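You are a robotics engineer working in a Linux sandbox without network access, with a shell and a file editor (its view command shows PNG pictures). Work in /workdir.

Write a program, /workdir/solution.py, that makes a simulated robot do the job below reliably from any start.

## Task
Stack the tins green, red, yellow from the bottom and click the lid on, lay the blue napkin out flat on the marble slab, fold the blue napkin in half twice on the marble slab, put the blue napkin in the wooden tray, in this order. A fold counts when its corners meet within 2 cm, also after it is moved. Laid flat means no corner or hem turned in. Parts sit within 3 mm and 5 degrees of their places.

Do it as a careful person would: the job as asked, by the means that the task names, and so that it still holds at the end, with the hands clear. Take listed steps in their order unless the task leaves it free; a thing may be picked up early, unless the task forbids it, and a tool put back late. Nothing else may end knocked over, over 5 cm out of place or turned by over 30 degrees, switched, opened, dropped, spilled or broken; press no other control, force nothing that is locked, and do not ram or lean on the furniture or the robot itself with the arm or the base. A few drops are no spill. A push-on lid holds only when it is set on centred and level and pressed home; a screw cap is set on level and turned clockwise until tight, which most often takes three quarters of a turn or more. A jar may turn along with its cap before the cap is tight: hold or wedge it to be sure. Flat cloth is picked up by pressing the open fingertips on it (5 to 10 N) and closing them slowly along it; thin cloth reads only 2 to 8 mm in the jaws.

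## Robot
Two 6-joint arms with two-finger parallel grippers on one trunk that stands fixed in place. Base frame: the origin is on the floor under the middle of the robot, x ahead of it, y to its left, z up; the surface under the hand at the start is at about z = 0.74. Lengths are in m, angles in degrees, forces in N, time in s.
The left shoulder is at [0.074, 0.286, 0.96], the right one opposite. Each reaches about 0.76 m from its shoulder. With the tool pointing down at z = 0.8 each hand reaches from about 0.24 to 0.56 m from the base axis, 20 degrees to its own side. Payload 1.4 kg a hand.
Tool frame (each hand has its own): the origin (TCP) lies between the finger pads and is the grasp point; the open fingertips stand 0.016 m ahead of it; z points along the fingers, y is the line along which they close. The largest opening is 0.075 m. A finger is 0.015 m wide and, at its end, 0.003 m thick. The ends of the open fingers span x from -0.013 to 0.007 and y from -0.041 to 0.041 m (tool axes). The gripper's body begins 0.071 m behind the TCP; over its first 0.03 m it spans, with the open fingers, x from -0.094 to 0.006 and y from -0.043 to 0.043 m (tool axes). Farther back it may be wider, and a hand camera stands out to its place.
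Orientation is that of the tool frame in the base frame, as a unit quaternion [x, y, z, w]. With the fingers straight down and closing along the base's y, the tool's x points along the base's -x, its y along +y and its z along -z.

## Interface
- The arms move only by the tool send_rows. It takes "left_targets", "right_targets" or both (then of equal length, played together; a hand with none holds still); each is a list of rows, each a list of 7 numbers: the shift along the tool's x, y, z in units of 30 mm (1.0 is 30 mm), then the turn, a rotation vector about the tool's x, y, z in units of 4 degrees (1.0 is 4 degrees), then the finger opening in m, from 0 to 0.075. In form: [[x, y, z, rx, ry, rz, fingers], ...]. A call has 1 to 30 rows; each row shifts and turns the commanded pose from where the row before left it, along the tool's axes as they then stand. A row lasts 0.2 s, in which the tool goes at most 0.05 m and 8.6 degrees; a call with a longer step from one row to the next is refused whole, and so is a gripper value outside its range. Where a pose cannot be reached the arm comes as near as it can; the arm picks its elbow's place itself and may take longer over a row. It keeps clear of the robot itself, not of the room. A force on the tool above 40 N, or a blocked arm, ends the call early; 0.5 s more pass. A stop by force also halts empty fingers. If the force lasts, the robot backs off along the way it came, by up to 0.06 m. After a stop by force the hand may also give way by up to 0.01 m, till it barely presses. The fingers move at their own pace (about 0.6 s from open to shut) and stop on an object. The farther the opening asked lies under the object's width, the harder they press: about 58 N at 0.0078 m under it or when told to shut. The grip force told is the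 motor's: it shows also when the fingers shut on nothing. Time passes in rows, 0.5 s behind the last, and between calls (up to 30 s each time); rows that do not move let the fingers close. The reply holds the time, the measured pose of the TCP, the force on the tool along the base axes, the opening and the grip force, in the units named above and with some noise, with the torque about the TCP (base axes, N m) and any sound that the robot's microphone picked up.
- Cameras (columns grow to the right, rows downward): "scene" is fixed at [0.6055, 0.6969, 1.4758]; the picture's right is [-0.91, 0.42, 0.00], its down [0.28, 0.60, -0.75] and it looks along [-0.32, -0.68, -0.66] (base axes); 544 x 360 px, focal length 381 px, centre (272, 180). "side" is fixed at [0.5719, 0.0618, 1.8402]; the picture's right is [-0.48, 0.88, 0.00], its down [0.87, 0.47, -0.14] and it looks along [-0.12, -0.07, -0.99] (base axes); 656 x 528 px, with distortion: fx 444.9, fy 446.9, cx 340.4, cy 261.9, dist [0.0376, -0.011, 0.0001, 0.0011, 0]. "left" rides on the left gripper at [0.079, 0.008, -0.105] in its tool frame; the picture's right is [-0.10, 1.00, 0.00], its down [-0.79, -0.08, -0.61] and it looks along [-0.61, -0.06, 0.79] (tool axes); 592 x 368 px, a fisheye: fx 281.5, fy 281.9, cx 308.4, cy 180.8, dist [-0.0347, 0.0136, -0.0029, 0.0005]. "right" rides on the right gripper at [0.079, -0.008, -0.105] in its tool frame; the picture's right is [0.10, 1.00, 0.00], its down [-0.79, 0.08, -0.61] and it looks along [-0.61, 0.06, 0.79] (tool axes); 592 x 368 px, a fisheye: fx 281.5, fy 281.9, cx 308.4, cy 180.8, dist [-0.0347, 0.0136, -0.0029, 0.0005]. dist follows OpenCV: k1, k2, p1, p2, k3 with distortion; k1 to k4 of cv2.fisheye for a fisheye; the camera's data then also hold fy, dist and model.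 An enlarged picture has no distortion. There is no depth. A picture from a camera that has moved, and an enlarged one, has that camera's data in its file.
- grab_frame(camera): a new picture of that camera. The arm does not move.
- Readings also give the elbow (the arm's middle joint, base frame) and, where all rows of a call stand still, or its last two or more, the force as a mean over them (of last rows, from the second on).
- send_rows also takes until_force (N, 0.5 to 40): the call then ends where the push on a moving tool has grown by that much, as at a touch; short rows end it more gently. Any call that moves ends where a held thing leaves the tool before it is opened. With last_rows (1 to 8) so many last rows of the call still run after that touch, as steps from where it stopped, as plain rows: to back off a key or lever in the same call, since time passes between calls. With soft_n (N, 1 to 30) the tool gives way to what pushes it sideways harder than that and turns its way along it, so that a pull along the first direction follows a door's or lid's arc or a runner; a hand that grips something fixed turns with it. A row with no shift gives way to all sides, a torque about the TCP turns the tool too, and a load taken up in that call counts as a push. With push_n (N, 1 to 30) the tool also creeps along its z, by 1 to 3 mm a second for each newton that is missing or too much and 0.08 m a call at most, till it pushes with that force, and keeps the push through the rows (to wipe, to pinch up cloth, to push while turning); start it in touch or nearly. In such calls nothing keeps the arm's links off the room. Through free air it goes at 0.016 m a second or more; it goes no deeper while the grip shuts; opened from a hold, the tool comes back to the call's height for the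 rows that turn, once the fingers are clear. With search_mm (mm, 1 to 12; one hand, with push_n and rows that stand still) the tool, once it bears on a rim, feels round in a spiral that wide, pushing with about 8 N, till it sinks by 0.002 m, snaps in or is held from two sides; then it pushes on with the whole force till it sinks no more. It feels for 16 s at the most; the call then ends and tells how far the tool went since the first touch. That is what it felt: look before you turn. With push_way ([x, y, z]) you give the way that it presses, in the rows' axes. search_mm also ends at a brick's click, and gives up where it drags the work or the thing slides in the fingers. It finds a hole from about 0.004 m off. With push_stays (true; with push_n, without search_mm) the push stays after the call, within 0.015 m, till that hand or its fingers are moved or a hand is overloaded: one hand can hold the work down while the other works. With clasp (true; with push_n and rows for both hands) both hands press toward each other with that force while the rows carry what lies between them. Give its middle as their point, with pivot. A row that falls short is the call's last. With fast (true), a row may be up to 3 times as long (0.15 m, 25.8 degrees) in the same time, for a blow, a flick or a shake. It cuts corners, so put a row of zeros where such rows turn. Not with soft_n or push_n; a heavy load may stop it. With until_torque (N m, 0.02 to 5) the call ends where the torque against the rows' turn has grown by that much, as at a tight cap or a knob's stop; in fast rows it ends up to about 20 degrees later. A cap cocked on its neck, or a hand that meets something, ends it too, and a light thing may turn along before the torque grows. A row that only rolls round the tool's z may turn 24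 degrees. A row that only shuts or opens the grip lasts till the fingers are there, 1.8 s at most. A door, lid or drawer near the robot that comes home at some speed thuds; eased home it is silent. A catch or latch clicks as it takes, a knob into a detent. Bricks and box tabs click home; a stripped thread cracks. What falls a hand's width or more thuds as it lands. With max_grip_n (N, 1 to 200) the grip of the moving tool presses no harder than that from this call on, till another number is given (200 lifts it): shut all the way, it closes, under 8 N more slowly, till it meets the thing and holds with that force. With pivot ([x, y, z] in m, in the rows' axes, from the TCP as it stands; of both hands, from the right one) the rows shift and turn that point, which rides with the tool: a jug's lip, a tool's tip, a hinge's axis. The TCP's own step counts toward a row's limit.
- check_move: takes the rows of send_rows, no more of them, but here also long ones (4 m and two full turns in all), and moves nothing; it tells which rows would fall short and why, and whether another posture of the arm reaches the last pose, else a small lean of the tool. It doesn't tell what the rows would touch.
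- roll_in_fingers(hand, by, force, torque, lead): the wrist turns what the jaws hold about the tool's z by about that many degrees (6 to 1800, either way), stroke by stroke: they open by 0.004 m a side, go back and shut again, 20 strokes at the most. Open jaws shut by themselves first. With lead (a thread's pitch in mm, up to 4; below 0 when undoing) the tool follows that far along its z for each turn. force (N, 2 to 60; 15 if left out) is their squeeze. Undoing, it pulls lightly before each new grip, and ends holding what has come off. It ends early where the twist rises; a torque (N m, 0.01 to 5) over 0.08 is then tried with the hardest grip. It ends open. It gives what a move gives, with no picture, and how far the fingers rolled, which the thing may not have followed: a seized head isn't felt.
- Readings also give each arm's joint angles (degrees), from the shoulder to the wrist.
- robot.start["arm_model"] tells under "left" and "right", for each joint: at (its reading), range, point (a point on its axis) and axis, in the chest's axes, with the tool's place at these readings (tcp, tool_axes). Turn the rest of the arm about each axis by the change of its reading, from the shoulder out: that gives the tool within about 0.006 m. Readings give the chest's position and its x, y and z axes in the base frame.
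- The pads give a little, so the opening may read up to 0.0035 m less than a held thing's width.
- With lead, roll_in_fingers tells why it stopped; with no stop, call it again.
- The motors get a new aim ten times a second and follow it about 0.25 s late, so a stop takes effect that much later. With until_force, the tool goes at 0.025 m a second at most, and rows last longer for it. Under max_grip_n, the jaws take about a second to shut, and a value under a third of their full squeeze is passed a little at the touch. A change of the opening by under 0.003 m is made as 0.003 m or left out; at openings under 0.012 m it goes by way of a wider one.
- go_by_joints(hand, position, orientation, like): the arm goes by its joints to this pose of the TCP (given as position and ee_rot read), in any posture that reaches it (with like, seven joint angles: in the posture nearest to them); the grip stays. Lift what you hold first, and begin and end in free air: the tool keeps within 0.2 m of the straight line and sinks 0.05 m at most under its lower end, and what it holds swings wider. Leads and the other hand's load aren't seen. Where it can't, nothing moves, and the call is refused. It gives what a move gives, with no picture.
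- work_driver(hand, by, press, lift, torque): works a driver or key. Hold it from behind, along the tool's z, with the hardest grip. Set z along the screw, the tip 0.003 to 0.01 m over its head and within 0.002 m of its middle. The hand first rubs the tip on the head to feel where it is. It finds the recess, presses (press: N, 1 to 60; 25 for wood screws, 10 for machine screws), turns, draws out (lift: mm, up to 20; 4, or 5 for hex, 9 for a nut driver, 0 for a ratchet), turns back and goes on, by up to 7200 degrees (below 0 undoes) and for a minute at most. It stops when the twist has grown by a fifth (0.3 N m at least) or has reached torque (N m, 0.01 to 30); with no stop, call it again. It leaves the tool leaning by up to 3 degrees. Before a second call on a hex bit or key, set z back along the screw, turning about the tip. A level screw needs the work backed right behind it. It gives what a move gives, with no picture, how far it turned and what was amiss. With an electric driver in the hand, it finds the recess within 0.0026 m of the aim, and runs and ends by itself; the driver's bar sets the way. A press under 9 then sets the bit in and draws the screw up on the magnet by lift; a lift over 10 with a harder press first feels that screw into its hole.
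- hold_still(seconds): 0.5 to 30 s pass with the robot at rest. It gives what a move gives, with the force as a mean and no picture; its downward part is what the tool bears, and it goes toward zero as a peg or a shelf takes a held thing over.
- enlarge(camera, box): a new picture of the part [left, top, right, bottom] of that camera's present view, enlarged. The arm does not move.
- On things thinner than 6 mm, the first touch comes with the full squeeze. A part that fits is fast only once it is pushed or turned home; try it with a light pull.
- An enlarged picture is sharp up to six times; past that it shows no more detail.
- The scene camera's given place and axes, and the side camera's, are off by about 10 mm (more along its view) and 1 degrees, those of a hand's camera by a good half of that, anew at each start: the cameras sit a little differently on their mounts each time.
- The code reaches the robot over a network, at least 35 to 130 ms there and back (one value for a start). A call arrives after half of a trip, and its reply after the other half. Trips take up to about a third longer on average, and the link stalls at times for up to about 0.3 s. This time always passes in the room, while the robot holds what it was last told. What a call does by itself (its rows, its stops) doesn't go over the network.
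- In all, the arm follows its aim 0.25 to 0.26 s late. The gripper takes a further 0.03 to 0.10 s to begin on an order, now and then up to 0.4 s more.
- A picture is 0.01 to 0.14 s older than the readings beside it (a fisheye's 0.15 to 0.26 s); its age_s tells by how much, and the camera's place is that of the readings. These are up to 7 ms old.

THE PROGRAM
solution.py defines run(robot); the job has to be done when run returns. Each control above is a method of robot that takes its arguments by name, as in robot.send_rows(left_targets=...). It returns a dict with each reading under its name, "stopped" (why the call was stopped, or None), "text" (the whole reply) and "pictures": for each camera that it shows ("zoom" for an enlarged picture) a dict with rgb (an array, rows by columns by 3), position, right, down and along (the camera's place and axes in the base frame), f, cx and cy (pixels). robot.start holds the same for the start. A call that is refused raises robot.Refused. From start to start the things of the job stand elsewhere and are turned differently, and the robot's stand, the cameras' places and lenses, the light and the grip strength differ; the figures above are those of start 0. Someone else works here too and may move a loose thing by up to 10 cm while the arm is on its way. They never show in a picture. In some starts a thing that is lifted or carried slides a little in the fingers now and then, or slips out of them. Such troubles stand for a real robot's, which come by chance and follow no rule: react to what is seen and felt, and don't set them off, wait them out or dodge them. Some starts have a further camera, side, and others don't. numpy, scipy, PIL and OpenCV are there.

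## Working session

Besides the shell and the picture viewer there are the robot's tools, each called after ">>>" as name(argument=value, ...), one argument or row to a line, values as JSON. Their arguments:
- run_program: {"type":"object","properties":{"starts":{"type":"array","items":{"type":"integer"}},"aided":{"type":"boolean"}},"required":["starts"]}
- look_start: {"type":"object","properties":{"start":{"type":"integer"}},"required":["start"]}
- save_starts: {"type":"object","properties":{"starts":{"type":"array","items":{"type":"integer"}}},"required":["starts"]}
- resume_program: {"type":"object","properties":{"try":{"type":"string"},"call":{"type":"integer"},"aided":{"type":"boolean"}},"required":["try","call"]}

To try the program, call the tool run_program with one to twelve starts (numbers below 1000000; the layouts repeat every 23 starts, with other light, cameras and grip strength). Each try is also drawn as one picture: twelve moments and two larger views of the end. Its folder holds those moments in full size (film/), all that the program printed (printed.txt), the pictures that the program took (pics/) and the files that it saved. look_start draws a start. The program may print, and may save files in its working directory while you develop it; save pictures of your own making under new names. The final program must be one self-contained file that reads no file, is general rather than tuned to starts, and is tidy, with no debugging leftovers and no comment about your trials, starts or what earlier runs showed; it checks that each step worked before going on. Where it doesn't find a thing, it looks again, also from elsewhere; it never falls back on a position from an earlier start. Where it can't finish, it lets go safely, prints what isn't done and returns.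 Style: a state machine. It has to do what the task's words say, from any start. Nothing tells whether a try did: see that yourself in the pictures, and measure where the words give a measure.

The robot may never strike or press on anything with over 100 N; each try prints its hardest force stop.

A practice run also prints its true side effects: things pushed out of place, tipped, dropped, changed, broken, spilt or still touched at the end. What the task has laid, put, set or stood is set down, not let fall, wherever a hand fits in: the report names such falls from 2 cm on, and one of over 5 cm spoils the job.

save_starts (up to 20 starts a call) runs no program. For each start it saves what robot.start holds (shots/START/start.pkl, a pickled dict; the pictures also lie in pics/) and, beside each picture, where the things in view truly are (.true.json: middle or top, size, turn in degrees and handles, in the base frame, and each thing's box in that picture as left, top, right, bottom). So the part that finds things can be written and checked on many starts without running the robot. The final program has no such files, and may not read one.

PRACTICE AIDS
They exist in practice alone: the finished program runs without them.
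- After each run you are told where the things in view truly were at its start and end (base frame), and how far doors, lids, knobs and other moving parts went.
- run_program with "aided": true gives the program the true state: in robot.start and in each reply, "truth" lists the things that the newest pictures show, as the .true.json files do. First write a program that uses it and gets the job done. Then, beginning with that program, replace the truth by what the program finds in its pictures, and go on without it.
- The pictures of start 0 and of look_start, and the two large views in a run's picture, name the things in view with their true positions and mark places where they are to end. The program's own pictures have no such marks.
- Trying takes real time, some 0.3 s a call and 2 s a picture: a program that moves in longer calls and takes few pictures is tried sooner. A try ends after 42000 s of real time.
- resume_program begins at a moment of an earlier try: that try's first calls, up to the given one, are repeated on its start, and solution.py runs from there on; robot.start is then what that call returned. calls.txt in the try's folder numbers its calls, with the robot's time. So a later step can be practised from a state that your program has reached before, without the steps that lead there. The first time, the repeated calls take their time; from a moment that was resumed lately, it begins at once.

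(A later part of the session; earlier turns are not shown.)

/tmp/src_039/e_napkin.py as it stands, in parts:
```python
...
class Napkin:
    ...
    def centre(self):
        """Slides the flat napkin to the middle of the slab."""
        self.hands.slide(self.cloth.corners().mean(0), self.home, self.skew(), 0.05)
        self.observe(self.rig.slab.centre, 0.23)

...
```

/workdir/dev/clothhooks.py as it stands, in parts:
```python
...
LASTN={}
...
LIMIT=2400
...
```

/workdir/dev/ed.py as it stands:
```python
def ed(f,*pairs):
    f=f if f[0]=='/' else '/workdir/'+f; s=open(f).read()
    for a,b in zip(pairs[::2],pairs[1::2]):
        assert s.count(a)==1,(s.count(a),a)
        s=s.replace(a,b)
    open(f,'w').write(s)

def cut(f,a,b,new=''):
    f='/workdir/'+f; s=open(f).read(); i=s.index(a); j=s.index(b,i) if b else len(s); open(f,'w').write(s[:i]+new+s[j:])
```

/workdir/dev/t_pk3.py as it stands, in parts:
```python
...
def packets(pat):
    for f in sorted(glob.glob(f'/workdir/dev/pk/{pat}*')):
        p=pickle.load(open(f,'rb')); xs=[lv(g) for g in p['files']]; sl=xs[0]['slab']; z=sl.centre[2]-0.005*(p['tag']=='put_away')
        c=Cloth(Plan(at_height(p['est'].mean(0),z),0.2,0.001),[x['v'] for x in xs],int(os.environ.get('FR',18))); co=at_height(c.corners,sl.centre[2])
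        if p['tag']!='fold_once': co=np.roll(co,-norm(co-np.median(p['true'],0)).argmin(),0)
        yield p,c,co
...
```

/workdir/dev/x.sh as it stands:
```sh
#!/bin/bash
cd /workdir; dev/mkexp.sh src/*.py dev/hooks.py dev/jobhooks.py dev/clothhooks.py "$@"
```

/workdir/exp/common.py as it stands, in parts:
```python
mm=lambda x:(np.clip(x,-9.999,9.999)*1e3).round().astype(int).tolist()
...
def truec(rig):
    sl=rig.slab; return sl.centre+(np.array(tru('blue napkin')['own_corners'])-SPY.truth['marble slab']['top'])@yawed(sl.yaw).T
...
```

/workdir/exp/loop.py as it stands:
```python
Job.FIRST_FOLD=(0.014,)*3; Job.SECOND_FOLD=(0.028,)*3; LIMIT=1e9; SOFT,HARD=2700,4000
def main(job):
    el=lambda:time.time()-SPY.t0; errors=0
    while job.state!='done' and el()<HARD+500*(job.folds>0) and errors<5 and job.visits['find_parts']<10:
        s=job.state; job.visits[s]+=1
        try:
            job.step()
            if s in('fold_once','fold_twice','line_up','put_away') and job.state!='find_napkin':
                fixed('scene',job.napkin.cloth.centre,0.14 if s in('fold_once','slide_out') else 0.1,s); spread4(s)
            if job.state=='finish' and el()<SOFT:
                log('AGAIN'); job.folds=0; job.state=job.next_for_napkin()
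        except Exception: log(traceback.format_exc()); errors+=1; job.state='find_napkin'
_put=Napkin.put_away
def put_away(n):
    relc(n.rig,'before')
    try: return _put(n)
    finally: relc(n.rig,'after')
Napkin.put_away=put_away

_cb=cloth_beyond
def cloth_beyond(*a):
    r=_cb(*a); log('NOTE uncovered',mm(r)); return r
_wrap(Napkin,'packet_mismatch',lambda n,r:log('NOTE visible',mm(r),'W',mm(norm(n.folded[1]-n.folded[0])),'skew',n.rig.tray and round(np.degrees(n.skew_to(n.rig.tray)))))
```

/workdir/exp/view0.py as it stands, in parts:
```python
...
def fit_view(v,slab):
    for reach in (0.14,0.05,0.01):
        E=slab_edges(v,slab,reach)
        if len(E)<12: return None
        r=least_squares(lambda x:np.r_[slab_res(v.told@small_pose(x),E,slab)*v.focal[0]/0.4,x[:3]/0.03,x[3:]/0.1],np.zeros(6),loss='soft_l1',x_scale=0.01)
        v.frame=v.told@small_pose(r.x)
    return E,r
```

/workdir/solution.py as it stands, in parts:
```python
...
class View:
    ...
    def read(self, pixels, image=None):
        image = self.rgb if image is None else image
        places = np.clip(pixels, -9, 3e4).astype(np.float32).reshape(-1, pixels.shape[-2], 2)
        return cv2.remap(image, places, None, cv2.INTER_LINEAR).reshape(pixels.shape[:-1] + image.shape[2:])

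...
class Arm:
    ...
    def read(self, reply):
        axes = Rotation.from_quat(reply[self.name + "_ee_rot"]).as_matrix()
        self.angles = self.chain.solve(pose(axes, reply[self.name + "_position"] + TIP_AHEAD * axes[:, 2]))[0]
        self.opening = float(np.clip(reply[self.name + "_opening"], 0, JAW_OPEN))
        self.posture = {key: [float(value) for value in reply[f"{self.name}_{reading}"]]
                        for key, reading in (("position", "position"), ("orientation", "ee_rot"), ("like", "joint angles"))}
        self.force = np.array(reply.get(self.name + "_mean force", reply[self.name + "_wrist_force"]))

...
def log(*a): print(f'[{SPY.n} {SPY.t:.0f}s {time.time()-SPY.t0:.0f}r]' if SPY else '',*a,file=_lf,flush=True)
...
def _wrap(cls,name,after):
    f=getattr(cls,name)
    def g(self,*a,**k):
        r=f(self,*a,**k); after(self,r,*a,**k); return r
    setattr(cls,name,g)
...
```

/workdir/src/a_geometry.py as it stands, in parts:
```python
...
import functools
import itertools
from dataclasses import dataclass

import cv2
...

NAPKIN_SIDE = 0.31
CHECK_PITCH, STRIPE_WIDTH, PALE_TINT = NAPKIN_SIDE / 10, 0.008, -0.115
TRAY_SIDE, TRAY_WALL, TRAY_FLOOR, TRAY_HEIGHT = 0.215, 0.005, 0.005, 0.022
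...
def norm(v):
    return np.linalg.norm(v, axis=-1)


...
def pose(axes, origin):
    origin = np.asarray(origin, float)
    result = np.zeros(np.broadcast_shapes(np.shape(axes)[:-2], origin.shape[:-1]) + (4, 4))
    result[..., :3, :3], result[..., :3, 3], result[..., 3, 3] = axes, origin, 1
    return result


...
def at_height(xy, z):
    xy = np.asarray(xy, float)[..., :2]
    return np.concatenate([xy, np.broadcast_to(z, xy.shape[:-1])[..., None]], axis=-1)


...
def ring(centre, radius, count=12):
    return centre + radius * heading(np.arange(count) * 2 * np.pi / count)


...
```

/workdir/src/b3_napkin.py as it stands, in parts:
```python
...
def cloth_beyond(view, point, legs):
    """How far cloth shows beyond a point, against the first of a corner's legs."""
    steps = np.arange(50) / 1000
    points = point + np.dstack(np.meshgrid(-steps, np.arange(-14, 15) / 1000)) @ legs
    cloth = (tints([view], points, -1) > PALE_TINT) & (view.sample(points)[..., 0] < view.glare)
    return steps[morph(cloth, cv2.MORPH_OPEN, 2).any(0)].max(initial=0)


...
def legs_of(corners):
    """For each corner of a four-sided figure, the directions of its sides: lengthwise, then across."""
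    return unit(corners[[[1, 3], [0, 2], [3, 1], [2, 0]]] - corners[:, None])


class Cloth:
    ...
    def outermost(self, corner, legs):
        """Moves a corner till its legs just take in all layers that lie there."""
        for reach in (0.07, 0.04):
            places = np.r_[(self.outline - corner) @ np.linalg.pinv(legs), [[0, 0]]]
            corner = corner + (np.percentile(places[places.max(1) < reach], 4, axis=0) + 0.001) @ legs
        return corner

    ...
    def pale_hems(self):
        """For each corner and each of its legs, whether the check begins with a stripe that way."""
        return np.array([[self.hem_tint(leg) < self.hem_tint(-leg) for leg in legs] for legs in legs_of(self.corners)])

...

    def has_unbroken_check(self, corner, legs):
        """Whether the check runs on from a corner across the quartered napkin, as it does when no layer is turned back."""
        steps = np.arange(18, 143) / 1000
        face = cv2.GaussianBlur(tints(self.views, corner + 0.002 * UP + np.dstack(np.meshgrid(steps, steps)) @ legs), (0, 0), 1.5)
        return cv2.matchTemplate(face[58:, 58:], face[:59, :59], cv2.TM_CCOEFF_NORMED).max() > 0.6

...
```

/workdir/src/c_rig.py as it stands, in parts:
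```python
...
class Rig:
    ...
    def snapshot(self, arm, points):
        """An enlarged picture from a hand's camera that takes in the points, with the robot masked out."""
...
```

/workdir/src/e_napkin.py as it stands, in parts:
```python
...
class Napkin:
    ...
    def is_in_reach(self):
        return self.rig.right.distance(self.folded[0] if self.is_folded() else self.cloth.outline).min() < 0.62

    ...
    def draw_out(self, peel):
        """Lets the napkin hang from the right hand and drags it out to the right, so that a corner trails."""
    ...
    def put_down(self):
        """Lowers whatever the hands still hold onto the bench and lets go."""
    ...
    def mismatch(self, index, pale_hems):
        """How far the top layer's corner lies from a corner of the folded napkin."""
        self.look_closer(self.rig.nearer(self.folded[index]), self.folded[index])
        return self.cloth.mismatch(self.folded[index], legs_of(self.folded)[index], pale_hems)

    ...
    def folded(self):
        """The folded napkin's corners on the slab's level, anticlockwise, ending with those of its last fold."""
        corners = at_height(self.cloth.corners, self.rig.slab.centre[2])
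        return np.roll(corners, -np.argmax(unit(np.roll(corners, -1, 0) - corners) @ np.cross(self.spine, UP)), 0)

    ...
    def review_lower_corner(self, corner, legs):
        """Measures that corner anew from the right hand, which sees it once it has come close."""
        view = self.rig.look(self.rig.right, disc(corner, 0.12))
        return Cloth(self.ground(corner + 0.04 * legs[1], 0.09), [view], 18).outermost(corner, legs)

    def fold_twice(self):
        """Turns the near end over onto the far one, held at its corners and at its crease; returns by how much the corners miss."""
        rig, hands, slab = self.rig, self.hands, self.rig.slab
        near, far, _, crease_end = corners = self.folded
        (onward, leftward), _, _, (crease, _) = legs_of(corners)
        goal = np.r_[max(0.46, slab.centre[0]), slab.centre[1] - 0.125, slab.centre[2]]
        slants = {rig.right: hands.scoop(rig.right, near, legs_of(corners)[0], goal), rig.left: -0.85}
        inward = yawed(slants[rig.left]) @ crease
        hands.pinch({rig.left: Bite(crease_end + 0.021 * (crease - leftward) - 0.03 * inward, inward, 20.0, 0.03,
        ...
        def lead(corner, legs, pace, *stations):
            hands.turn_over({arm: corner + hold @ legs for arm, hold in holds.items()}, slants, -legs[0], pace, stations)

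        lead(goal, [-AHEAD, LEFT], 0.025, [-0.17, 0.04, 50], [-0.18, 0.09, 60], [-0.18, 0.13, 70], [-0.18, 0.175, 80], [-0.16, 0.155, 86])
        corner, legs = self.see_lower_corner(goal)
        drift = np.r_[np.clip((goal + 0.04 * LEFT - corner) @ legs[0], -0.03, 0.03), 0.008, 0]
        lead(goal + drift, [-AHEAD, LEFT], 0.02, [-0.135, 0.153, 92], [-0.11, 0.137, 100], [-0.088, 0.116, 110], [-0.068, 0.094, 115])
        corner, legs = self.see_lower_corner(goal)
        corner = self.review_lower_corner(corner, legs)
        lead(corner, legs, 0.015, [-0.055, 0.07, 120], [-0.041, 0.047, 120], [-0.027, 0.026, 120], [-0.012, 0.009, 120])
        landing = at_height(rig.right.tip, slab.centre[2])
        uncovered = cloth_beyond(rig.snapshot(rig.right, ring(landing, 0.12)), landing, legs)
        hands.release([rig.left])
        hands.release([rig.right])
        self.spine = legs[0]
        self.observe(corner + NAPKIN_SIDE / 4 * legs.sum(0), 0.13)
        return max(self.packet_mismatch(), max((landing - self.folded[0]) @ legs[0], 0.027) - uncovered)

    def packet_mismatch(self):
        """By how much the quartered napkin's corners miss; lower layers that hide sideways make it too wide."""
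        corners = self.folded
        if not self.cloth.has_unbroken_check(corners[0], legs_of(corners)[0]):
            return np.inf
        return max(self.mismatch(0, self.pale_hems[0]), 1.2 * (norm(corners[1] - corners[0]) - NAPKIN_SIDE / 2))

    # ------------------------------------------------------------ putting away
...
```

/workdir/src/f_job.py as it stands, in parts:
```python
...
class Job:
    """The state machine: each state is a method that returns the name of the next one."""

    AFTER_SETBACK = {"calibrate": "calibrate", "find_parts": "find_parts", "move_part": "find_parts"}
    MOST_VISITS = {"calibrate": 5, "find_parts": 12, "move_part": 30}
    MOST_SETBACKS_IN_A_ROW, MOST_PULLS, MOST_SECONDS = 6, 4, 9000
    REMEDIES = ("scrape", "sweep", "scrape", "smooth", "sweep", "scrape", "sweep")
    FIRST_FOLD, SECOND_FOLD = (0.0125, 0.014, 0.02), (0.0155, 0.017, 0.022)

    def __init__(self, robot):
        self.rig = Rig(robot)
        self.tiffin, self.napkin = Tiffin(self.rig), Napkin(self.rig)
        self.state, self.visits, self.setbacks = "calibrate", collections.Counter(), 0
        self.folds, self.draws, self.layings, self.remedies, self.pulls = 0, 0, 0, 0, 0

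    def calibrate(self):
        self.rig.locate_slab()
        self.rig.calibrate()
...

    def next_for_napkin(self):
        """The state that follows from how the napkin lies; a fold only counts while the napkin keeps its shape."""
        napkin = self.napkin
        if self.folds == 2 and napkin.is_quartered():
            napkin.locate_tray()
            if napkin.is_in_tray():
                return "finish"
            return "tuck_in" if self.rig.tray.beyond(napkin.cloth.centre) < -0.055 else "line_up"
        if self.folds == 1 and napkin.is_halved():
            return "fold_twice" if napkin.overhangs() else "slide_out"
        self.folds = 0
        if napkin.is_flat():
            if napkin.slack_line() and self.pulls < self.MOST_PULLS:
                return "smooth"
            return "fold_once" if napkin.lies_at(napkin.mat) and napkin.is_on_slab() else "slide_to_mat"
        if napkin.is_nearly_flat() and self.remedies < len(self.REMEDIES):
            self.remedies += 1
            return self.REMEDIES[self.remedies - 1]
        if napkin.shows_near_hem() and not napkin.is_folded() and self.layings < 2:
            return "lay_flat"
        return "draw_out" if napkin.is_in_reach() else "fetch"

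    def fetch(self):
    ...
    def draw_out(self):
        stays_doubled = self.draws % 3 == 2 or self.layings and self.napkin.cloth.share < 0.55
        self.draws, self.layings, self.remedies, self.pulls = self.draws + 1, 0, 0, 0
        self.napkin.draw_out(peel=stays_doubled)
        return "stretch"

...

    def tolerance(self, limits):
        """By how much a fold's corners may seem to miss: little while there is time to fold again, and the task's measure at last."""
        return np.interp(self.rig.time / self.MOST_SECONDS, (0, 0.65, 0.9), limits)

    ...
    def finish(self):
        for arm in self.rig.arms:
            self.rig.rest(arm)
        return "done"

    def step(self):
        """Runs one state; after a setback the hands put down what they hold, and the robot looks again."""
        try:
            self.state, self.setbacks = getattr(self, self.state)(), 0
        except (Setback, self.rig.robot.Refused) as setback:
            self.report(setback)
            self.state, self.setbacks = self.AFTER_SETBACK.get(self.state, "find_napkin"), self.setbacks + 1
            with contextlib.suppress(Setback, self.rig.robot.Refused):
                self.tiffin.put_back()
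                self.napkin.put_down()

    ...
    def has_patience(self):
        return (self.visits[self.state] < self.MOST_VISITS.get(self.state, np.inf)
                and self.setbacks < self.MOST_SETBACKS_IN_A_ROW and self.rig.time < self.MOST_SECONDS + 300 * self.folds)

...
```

```bash
cd /workdir/dev; cat > /tmp/e1.py <<'EOF'
from ed import ed
ed('src/b3_napkin.py','''    def has_unbroken_check(self''','''    def extents(self, corner, legs):
        """How far the quartered napkin reaches from a corner along each of its legs."""
        places = ((self.outline - self.outermost(corner, legs)) @ np.linalg.pinv(legs)).T
        opposite = (places > 0.12) & (np.abs(places[::-1] - 0.043) < 0.02)
        return np.array([np.median(np.r_[reach[far], np.inf]) for reach, far in zip(places, opposite)])

    def has_unbroken_check(self''')
ed('src/e_napkin.py','''    def fold_twice(self):''','''    def uncovered(self, legs):
        """How far the lower layers reach beyond the right hand."""
        rig = self.rig
        below = at_height(rig.right.tip, rig.slab.centre[2])
        return cloth_beyond(rig.snapshot(rig.right, ring(below, 0.12)), below, legs)

    def fold_twice(self):''',
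'''        corner = self.review_lower_corner(corner, legs)
        lead(corner, legs, 0.015, [-0.055, 0.07, 120], [-0.041, 0.047, 120], [-0.027, 0.026, 120], [-0.012, 0.009, 120])
        landing = at_height(rig.right.tip, slab.centre[2])
        uncovered = cloth_beyond(rig.snapshot(rig.right, ring(landing, 0.12)), landing, legs)
''','''        camera_on_top = rig.right.pose[2, 0] > 0
        corner = self.review_lower_corner(corner, legs) + (0.004 if camera_on_top else -0.001) * legs[1]
        lead(corner, legs, 0.015, [-0.055, 0.07, 120], [-0.041, 0.047, 120], [-0.027, 0.026, 120])
        lead(corner, legs, 0.015, [np.clip(self.uncovered(legs) - 0.045, -0.024, -0.01), 0.009, 120])
        landing, uncovered = rig.right.tip, self.uncovered(legs)
''',
'''lower layers that hide sideways make it too wide."""
        corners = self.folded
        if not self.cloth.has_unbroken_check(corners[0], legs_of(corners)[0]):
            return np.inf
        return max(self.mismatch(0, self.pale_hems[0]), 1.2 * (norm(corners[1] - corners[0]) - NAPKIN_SIDE / 2))
''','''lower layers that hide under the top ones make it too big."""
        if not self.cloth.has_unbroken_check(self.folded[0], legs_of(self.folded)[0]):
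            return np.inf
        visible = self.mismatch(0, self.pale_hems[0])
        return max(visible, *1.2 * (self.cloth.extents(self.folded[0], legs_of(self.folded)[0]) - PACKET_SIZE))
''')
ed('src/a_geometry.py','NAPKIN_SIDE = 0.31\n','NAPKIN_SIDE, PACKET_SIZE = 0.31, (0.157, 0.154)\n','import itertools\n','import itertools\nimport time\n')
ed('src/f_job.py',
'''    MOST_SETBACKS_IN_A_ROW, MOST_PULLS, MOST_SECONDS = 6, 4, 9000
''','''    MOST_SETBACKS_IN_A_ROW, MOST_REPEATS, MOST_PULLS = 6, 8, 4
    MOST_ROBOT_SECONDS, MOST_CLOCK_SECONDS = 15000, 36000
''',
'(0.0125, 0.014, 0.02), (0.0155, 0.017, 0.022)','(0.0118, 0.012, 0.0135, 0.02), (0.0105, 0.0118, 0.014, 0.022)',
'''        self.folds, self.draws, self.layings, self.remedies, self.pulls = 0, 0, 0, 0, 0
''','''        self.folds, self.draws, self.layings, self.remedies, self.pulls = 0, 0, 0, 0, 0
        self.mishaps = (Setback, robot.Refused, ValueError, IndexError)
        self.began = time.monotonic()
''',
'''    def next_for_napkin(self):
''','''    def next_for_napkin(self):
        """The next step with the napkin, or a fresh start where that step has been repeated in vain."""
        state = self.step_for_shape()
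        if state and self.visits[state] < self.MOST_REPEATS:
            return state
        self.folds = 0
        return "draw_out" if self.napkin.is_in_reach() else "fetch"

    def step_for_shape(self):
''',
'''"""The state that follows from how the napkin lies; a fold''','''"""The state that follows from how the napkin lies, if any; a fold''',
'''        return "draw_out" if napkin.is_in_reach() else "fetch"
''','''        return None
''',
'''        self.napkin.draw_out(peel=stays_doubled)
''','''        self.visits.clear()
        self.napkin.draw_out(peel=stays_doubled)
''',
'''    def tolerance(self, limits):''','''    def time_used(self):
        """The share of the allowed time that is gone, by whichever clock is further on."""
        return max(self.rig.time / self.MOST_ROBOT_SECONDS, (time.monotonic() - self.began) / self.MOST_CLOCK_SECONDS)

    def tolerance(self, limits):''',
'np.interp(self.rig.time / self.MOST_SECONDS, (0, 0.65, 0.9), limits)','np.interp(self.time_used(), (0, 0.5, 0.75, 0.92), limits)',
'except (Setback, self.rig.robot.Refused) as setback:','except self.mishaps as setback:',
'''            with contextlib.suppress(Setback, self.rig.robot.Refused):
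                self.tiffin''','''            with contextlib.suppress(*self.mishaps):
                self.tiffin''',
'''        with contextlib.suppress(Setback, self.rig.robot.Refused):
            self.finish()''','''        with contextlib.suppress(*self.mishaps):
            self.napkin.put_down()
            self.finish()''',
'self.rig.time < self.MOST_SECONDS + 300 * self.folds','self.time_used() < 1 + 0.02 * self.folds')
EOF
PYTHONPATH=. python /tmp/e1.py; cd ..; grep -nw "time" src/*.py | cut -c1-170; cat dev/jobhooks.py | head -60; grep -n "def tip" -B1 -A3 src/c_rig.py; grep -n "def pose" -B1 -A3 src/c_rig.py
```

```text
src/a_geometry.py:10:import time
src/c_rig.py:124:        self.time, self.sounds = 0.0, ""
src/c_rig.py:187:        self.time = reply["time"]
src/e_napkin.py:155:        """Takes a ridge near a corner by its crest, higher up each time that a lower layer comes with it."""
src/f_job.py:21:        self.began = time.monotonic()
src/f_job.py:112:        """The share of the allowed time that is gone, by whichever clock is further on."""
src/f_job.py:113:        return max(self.rig.time / self.MOST_ROBOT_SECONDS, (time.monotonic() - self.began) / self.MOST_CLOCK_SECONDS)
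src/f_job.py:116:        """By how much a fold's corners may seem to miss: little while there is time to fold again, and the task's measure at last."""
src/f_job.py:165:        folding = ["lay the napkin flat and fold it", "fold the napkin a second time", "put the napkin in the tray"]
def rel(a,b):
    try: return ((np.array(tru(a)['centre'])-tru(b)['centre'])*1e3).round(1),tru(a)['tilt']
    except Exception: return ''
def _cg(t,v): h=t.held; log('  grip',t.load,(t.grip[:3,3]*1e3).round(1),'tilt',np.degrees(h[:2,2]).round(1),'open',t.carrier.opening)
_wrap(Tiffin,'check_grip',_cg)
_wrap(Tiffin,'plan',lambda t,r,n:log('PLAN',n,r[0].name,r[2]))
_wrap(Tiffin,'aim_at_stack',lambda t,r:log('  aimed',rel(t.load,t.stack[-1]),((t.held[:3,3]-t.places[t.stack[-1]])*1e3).round(1)))
_wrap(Tiffin,'refind',lambda t,r,a,n:log('  refind',n,r[:3,3],np.degrees(r[:2,2]).round(1)))
Job.report=lambda j,e:log('SETBACK',j.state,repr(e),[f.name for f in traceback.extract_tb(e.__traceback__) if f.name!='g'][1:])
def checkpoint(job):
    r=job.rig.robot; job.rig.robot=None; os.makedirs('ck',exist_ok=True)
    class P(pickle.Pickler):
        def persistent_id(s,o): return o.__name__ if isinstance(o,type) and globals().get(o.__name__) is o and o.__module__==Job.__module__ else None
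    with open(f'ck/{SPY.n:04d}.pkl','wb') as f: P(f).dump((job,SPY.truth))
    job.rig.robot=r
def restore(robot,run,n):
    global SPY
    class U(pickle.Unpickler):
        def persistent_load(s,name): return globals()[name]
    job,truth=U(open(f'/workdir/runs/{run}/ck/{n:04d}.pkl','rb')).load()
    SPY=job.rig.robot=Spy(robot,n); SPY.truth={**truth,**SPY.truth}
    return job
_wrap(Job,'step',lambda j,r:(log('STATE ->',j.state,'cpu',round(time.process_time()),{k[:4]:round(v) for k,v in BUSY.items()}),checkpoint(j)))
RESUME=None
def main(job): job.run()
def run(robot):
    global SPY
    if RESUME: job=restore(robot,*RESUME)
    else: SPY=Spy(robot); job=Job(SPY)
    try: main(job)
    except Exception: log(traceback.format_exc())
    log('END')
82-    @property
83:    def tip(self):
84-        return self.pose[:3, 3]
85-
86-    def shifted_aims(self, shifts):
78-    @property
79:    def pose(self):
80-        return self.true_pose(self.angles)
81-
82-    @property
```

```bash
cd /workdir; grep -hE "Setback|SETBACK" runs/235*/log.txt runs/226*/log.txt | sed -E 's/^\[[^]]*\] *//' | sort | uniq -c | sort -rn | head -20; awk -F'[][ ]' '$2>=720 && $2<=812' runs/235_start171/log.txt | grep -vE "REL|SPREAD" | cut -c1-140 | head -40; grep -n "def pinch(" -A32 src/e_cloth.py
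```

```text
      4 SETBACK draw_out Setback('the napkin cannot be reached there') ['draw_out', 'draw_out', 'take_corner', 'take_top_layer', 'touch']
      3 SETBACK move_part Setback('the lid part is not where it was') ['move_part', 'move_next', 'pick_up', 'refind']
      3 SETBACK fold_twice Setback('the fingers did not catch both layers') ['fold_twice', 'fold_twice', 'scoop']
      3 SETBACK draw_out Setback('the top layer did not come up') ['draw_out', 'draw_out', 'take_corner', 'take_top_layer']
      2 SETBACK stretch Setback('the cloth did not come up between the fingers') ['stretch', 'stretch', 'take_hem', '_pn', 'pinch']
      2 SETBACK smooth Setback('the napkin cannot be reached there') ['smooth', 'smooth', 'pull_apart', 'touch']
      2 SETBACK put_away Setback('the cloth did not come up between the fingers') ['put_away', 'put_away', 'put_away', '_pn', 'pinch']
      2 SETBACK move_part Setback('the green part is not where it was') ['move_part', 'move_next', 'check_stack', 'refind']
      2 SETBACK lay_flat Setback('the cloth did not come up between the fingers') ['lay_flat', 'lay_flat', 'take_near_hem', '_pn', 'pinch']
      2 SETBACK draw_out Setback('the napkin is not in sight') ['draw_out', 'draw_out', 'observe', '__init__']
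      2 SETBACK draw_out Setback('the cloth did not come up between the fingers') ['draw_out', 'draw_out', 'take_corner', 'take_hem', '_pn', 'pinch']
      1 SETBACK stretch Setback('the napkin slipped from the fingers') ['stretch', 'stretch', 'carry', 'check_hold']
      1 SETBACK move_part Setback('the stack is not where it was') ['move_part', 'move_next', 'aim_at_stack']
      1 SETBACK move_part Setback('the red part is not where it was') ['move_part', 'move_next', 'pick_up', 'refind']
      1 SETBACK move_part Setback('stopped in row 9 (left hand): the held thing left the tool; the commanded pose is now the measured one') ['move_part', 'move_next', 'carry', '_fo', 'follow', 'send']
      1 SETBACK move_part Setback('stopped in row 8 (left hand): the held thing left the tool; the commanded pose is now the measured one') ['move_part', 'move_next', 'pick_up', 'go', '_fo', 'follow', 'send']
      1 SETBACK move_part Setback('stopped in row 7 (left hand): the held thing left the tool; the commanded pose is now the measured one') ['move_part', 'move_next', 'carry', '_fo', 'follow', 'send']
      1 SETBACK move_part Setback('stopped in row 6 (left hand): the held thing left the tool; the commanded pose is now the measured one') ['move_part', 'move_next', 'carry', '_fo', 'follow', 'send']
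      1 SETBACK move_part Setback('stopped in row 5 (left hand): the held thing left the tool; the commanded pose is now the measured one') ['move_part', 'move_next', 'carry', '_fo', 'follow', 'send']
      1 SETBACK move_part Setback('stopped in row 13 (right hand): the held thing left the tool; the commanded pose is now the measured one') ['move_part', 'move_next', 'carry', '_fo', 'follow', 'send']
[721 1086s 3121r]   seen slide_to 1 share 0.26 hem [0.127] open 0.26
[721 1086s 3121r]   RESULT line_up None
[721 1086s 3121r] STATE -> put_away cpu 53 {'grab': 3, 'go_b': 130, 'send': 2657, 'hold': 182, 'enla': 97}
[731 1098s 3174r]   release at [0.0]
[733 1102s 3196r]   drawn [('left', 25.0, [-9, -21, 77], 'yaw -8 z [ 0.28 -0.13 -0.95]')]
[733 1102s 3196r] SETBACK put_away Setback('the cloth did not come up between the fingers') ['put_away', 'put_away', 'put_away', '_pn', 'pin
[733 1102s 3196r] STATE -> find_napkin cpu 53 {'grab': 3, 'go_b': 131, 'send': 2730, 'hold': 182, 'enla': 98}
[737 1108s 3201r]   seen search 1 share 0.27 hem [0.157] open 0.25
[741 1112s 3205r]   SHAPE find_napkin -> line_up sides [157, 161, 158, 155] cg [7, 3, 11, 1] eg 6 true [2, 22, 13, 23] [20, 24] 0.25
[741 1112s 3205r] NAP  [[373, 244, 752], [374, 243, 751], [368, 254, 769], [373, 264, 763]] open 0.25 top 0.769 jaws []
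[741 1112s 3205r] STATE -> line_up cpu 54 {'grab': 3, 'go_b': 132, 'send': 2734, 'hold': 183, 'enla': 100}
[754 1128s 3261r]   seen slide_to 1 share 0.26 hem [0.153] open 0.25
[754 1128s 3261r]   RESULT line_up None
[754 1128s 3261r] STATE -> put_away cpu 54 {'grab': 3, 'go_b': 134, 'send': 2787, 'hold': 184, 'enla': 100}
[762 1140s 3307r]   release at [0.0]
[764 1143s 3329r]   drawn [('left', 25.0, [-12, -24, 78], 'yaw -16 z [ 0.27 -0.17 -0.95]')]
[764 1143s 3329r] SETBACK put_away Setback('the cloth did not come up between the fingers') ['put_away', 'put_away', 'put_away', '_pn', 'pin
[764 1143s 3329r] STATE -> find_napkin cpu 55 {'grab': 3, 'go_b': 135, 'send': 2853, 'hold': 184, 'enla': 101}
[772 1154s 3340r]   seen search 2 share 0.27 hem [0.157] open 0.25
[776 1158s 3344r]   SHAPE find_napkin -> line_up sides [156, 155, 157, 155] cg [7, 3, 8, 1] eg 9 true [1, 22, 13, 24] [21, 25] 0.25
[776 1158s 3344r] NAP  [[371, 239, 752], [371, 238, 751], [366, 250, 769], [372, 260, 763]] open 0.25 top 0.769 jaws []
[776 1158s 3344r] STATE -> line_up cpu 56 {'grab': 3, 'go_b': 137, 'send': 2859, 'hold': 187, 'enla': 104}
[789 1178s 3410r]   seen slide_to 1 share 0.26 hem [0.153] open 0.26
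[789 1178s 3410r]   RESULT line_up None
[789 1178s 3410r] STATE -> put_away cpu 56 {'grab': 3, 'go_b': 139, 'send': 2922, 'hold': 187, 'enla': 104}
[799 1191s 3466r]   drawn [('left', 2.2, [4, -16, 6], 'yaw -9 z [ 0.3  -0.11 -0.95]')]
[801 1199s 3541r]   release at [2.2]
[807 1207s 3572r]   seen put_away 1 share 0.26 hem [0.155] open 0.25
[811 1211s 3576r]   swatch 19 [5, 6] 0.79 gap 7 true [[5, 10, 15], [13, 16, 8], [3, -2, 0], [0, -3, -3]]
[811 1211s 3576r] NOTE visible 19 W 159 skew -8
[811 1211s 3576r]   RESULT put_away 19
161:    def pinch(self, bites, force=6):
162-        """Shuts the fingertips slowly along the cloth, the inner ones staying put; after a miss they press harder."""
163-        rig = self.rig
164-        self.touch(bites, force + 2 * (self.misses % 3))
165-        self.holders += bites
166-        rig.press({arm: 1.5 * bite.inward for arm, bite in bites.items()}, 1)
167-        shut = np.r_[np.linspace(0, 0.65, 7)[1:], 1]
168-        try:
169-            rig.send({arm: arm.shifted_aims(shut[:, None] * bite.width / 2 * bite.inward) for arm, bite in bites.items()},
170-                     {arm: (1 - shut) * bite.width for arm, bite in bites.items()})
171-        except Setback:
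172-            rig.set_jaws(dict.fromkeys(bites, 0.0))
173-        self.misses = 0 if all(map(self.holds_cloth, bites)) else self.misses + 1
174-        if self.misses:
175-            self.release(bites)
176-            raise Setback("the cloth did not come up between the fingers")
177-
178-    def gather(self, bites, lift=0.0, thickest=0.0066):
179-        """Raises a ridge between the pressing fingertips and shuts them on it, lifted by so much; returns the bites that missed.
180-
181-        A ridge that is too thick is spread again.
182-        """
183-        rig = self.rig
184-        pressed = {arm: arm.aim for arm in bites}
185-
186-        def brush(arms, first, last):
187-            rig.send({arm: [pressed[arm]] * 4 for arm in arms}, {arm: np.linspace(first, last, 4) * bites[arm].width for arm in arms})
188-
189-        self.holders += bites
190-        try:
191-            brush(bites, 0.825, 0.3)
192-        except Setback:
193-            brush(bites, 0.3, 0.3)
```

```bash
cd /workdir/dev; cat > /tmp/e2.py <<'EOF'
from ed import ed
ed('src/f_job.py','"move_part": "find_parts"}','"move_part": "find_parts", "finish": "done"}')
EOF
PYTHONPATH=. python /tmp/e2.py; cd ..; python - <<'EOF'
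s=open('exp/loop.py').read().split('\n')
s[0]='Job.FIRST_FOLD=(0.0125,)*4; Job.SECOND_FOLD=(0.016,)*4; LIMIT=1e9; SOFT,HARD=3500,4600'
s='\n'.join(s); s=s[:s.index('_cb=cloth_beyond')]
s+='''def _un(n,r,legs):
    c=truec(n.rig)-at_height(n.rig.right.tip,n.rig.slab.centre[2]); o=LASTN['o4']; log('NOTE uncovered',mm(r),'U' if n.rig.right.pose[2,0]>0 else 'S','tip',mm(n.rig.right.tip-LASTN['low']),'low',mm(c[o[:2]]),'top',mm(c[o[2:]]))
_wrap(Napkin,'uncovered',_un)
_wrap(Cloth,'extents',lambda c,r,*a:log('NOTE extents',mm(r)))
'''
open('exp/loop.py','w').write(s)
EOF
dev/x.sh exp/common.py exp/loop.py; python -c "
import solution; print(solution.Job.FIRST_FOLD)"; cd dev; cat > /tmp/t.py <<'EOF'
from t_pk3 import *
for p,c,co in packets('fold_twice_235'): print(mm(c.extents(co[0],legs_of(co)[0])),mm(max(0,*1.2*(c.extents(co[0],legs_of(co)[0])-PACKET_SIZE))),end=' ')
EOF
PYTHONPATH=. python /tmp/t.py; sed -n 24,60p clothhooks.py | cut -c1-220; sed -n 40,75p ../src/f_job.py; mkdir -p ../bak/236; cp ../src/* ../bak/236/; sync
```

```text
(0.0125, 0.0125, 0.0125, 0.0125)
    for v in LASTN['views'][::-1]:
        s=v.shows(c.plan.points); im[s]=v.sample(c.plan.points).clip(0,255)[s]
    t=SPY.truth.get('blue napkin'); sl=n.rig.slab; tc=None
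    if t: tc=sl.centre+(np.array(t['own_corners'])-SPY.truth['marble slab']['top'])@yawed(sl.yaw).T
    who=[f.name for f in traceback.extract_stack() if f.name not in('g','_obs')][-1]
    LASTN['d']=dict(n=SPY.n,who=who,im=cv2.imencode('.png',im)[1],centre=c.plan.points.mean((0,1)),c=c.centre,outline=c.outline,hem=c.near_hem(),true=tc,open=t and t['lies_open'],bites=[],slab=sl.__dict__); _dump()
    log('  seen',who,len(LASTN['views']),'share',round(c.share,2),'hem',norm(np.diff(c.near_hem(),axis=0)).round(3),'open',t and t['lies_open'])
_wrap(Napkin,'observe',_obs)
_pinch=ClothHands.pinch
def _pn(h,bites,*a):
    if 'd' in LASTN: LASTN['d']['bites']+=[(b.edge,b.inward) for b in bites.values()]; _dump()
    try: _pinch(h,bites,*a)
    finally: log('  drawn',[(a.name,round(a.opening*1e3,1),mm(a.tip-b.middle),desc(a.pose)) for a,b in bites.items()])
ClothHands.pinch=_pn
_gather=ClothHands.gather
def _gn(h,bites,*a):
    try: return _gather(h,bites,*a)
    finally: log('  drawn',[(a.name,round(a.opening*1e3,1),mm(a.tip-b.middle),desc(a.pose)) for a,b in bites.items()])
ClothHands.gather=_gn
FILM=False
_follow=Rig.follow
def _fo(rig,routes,pace=0.03):
    r=np.array(list(routes.values())[0])
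    if FILM and traceback.extract_stack()[-2].name=='carry' and r[:,2,3].max()>1.0:
        j=r[:,2,3].argmax()+1; _follow(rig,{a:q[:j] for a,q in routes.items()},pace)
        fixed('scene',np.mean([a.tip for a in routes],0)-0.16*UP,0.21,'hang'); routes={a:q[j:] for a,q in routes.items()}
    _follow(rig,routes,pace)
Rig.follow=_fo
Cloth.__getstate__=lambda c:{**c.__dict__,'views':[]}
Plan.__getstate__=lambda p:{**p.__dict__,'points':p.points.astype(np.float32)}
def _shape(j,r,*a):
    c=j.napkin.cloth
    try:
        co=c.corners; sides=np.roll(co,-1,0)-co; m=lambda x:(np.array(x)*1e3).round().astype(int).tolist()
        s=['sides',m(norm(sides)),'cg',m(c.gaps(co)),'eg',m(c.gaps((co+np.linspace(0.1,.9,12)[:,None,None]*sides).reshape(-1,3)).max())]
        if 'blue napkin' in SPY.truth: tc=np.array(tru('blue napkin')['own_corners']); s+=['true',m(norm(np.roll(tc,-1,0)-tc)),m(norm(tc[:2]-tc[2:])),tru('blue napkin')['lies_open']]
        log('  SHAPE',j.state,'->',r,*s)
        return self.next_for_napkin()

    def next_for_napkin(self):
        """The next step with the napkin, or a fresh start where that step has been repeated in vain."""
        state = self.step_for_shape()
        if state and self.visits[state] < self.MOST_REPEATS:
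            return state
        self.folds = 0
        return "draw_out" if self.napkin.is_in_reach() else "fetch"

    def step_for_shape(self):
        """The state that follows from how the napkin lies, if any; a fold only counts while the napkin keeps its shape."""
        napkin = self.napkin
        if self.folds == 2 and napkin.is_quartered():
            napkin.locate_tray()
            if napkin.is_in_tray():
                return "finish"
            return "tuck_in" if self.rig.tray.beyond(napkin.cloth.centre) < -0.055 else "line_up"
        if self.folds == 1 and napkin.is_halved():
            return "fold_twice" if napkin.overhangs() else "slide_out"
        self.folds = 0
        if napkin.is_flat():
            if napkin.slack_line() and self.pulls < self.MOST_PULLS:
                return "smooth"
            return "fold_once" if napkin.lies_at(napkin.mat) and napkin.is_on_slab() else "slide_to_mat"
        if napkin.is_nearly_flat() and self.remedies < len(self.REMEDIES):
            self.remedies += 1
            return self.REMEDIES[self.remedies - 1]
        if napkin.shows_near_hem() and not napkin.is_folded() and self.layings < 2:
            return "lay_flat"
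        return None

    def fetch(self):
        self.napkin.fetch()
        return "find_napkin"

Traceback (most recent call last):
  File "/tmp/t.py", line 1, in <module>
    from t_pk3 import *
  File "/workdir/dev/t_pk3.py", line 1, in <module>
    from recs import *
  File "/workdir/dev/recs.py", line 1, in <module>
    from lib import *
  File "/workdir/dev/lib.py", line 3, in <module>
    from mont import *
  File "/workdir/dev/mont.py", line 1, in <module>
    import pickle,cv2,numpy as np,sys
ModuleNotFoundError: No module named 'cv2'
```

```bash
cd /workdir/dev; cp /tmp/t.py t_ext.py; python t_ext.py
```

```text
[158, 160] 7 [157, 154] 0 [162, 163] 10 [159, 156] 3 [160, 152] 3 [156, 162] 10 [165, 161] 9 [162, 160] 8 [161, 158] 5 [161, 144] 5 [174, 155] 21 
```

```bash
cd /workdir; sed -i 's/(0.157, 0.154)/(0.157, 0.155)/' src/a_geometry.py; dev/x.sh exp/common.py exp/loop.py; cp src/* bak/236/; sync; grep -c "" solution.py
```

```text
2727
```

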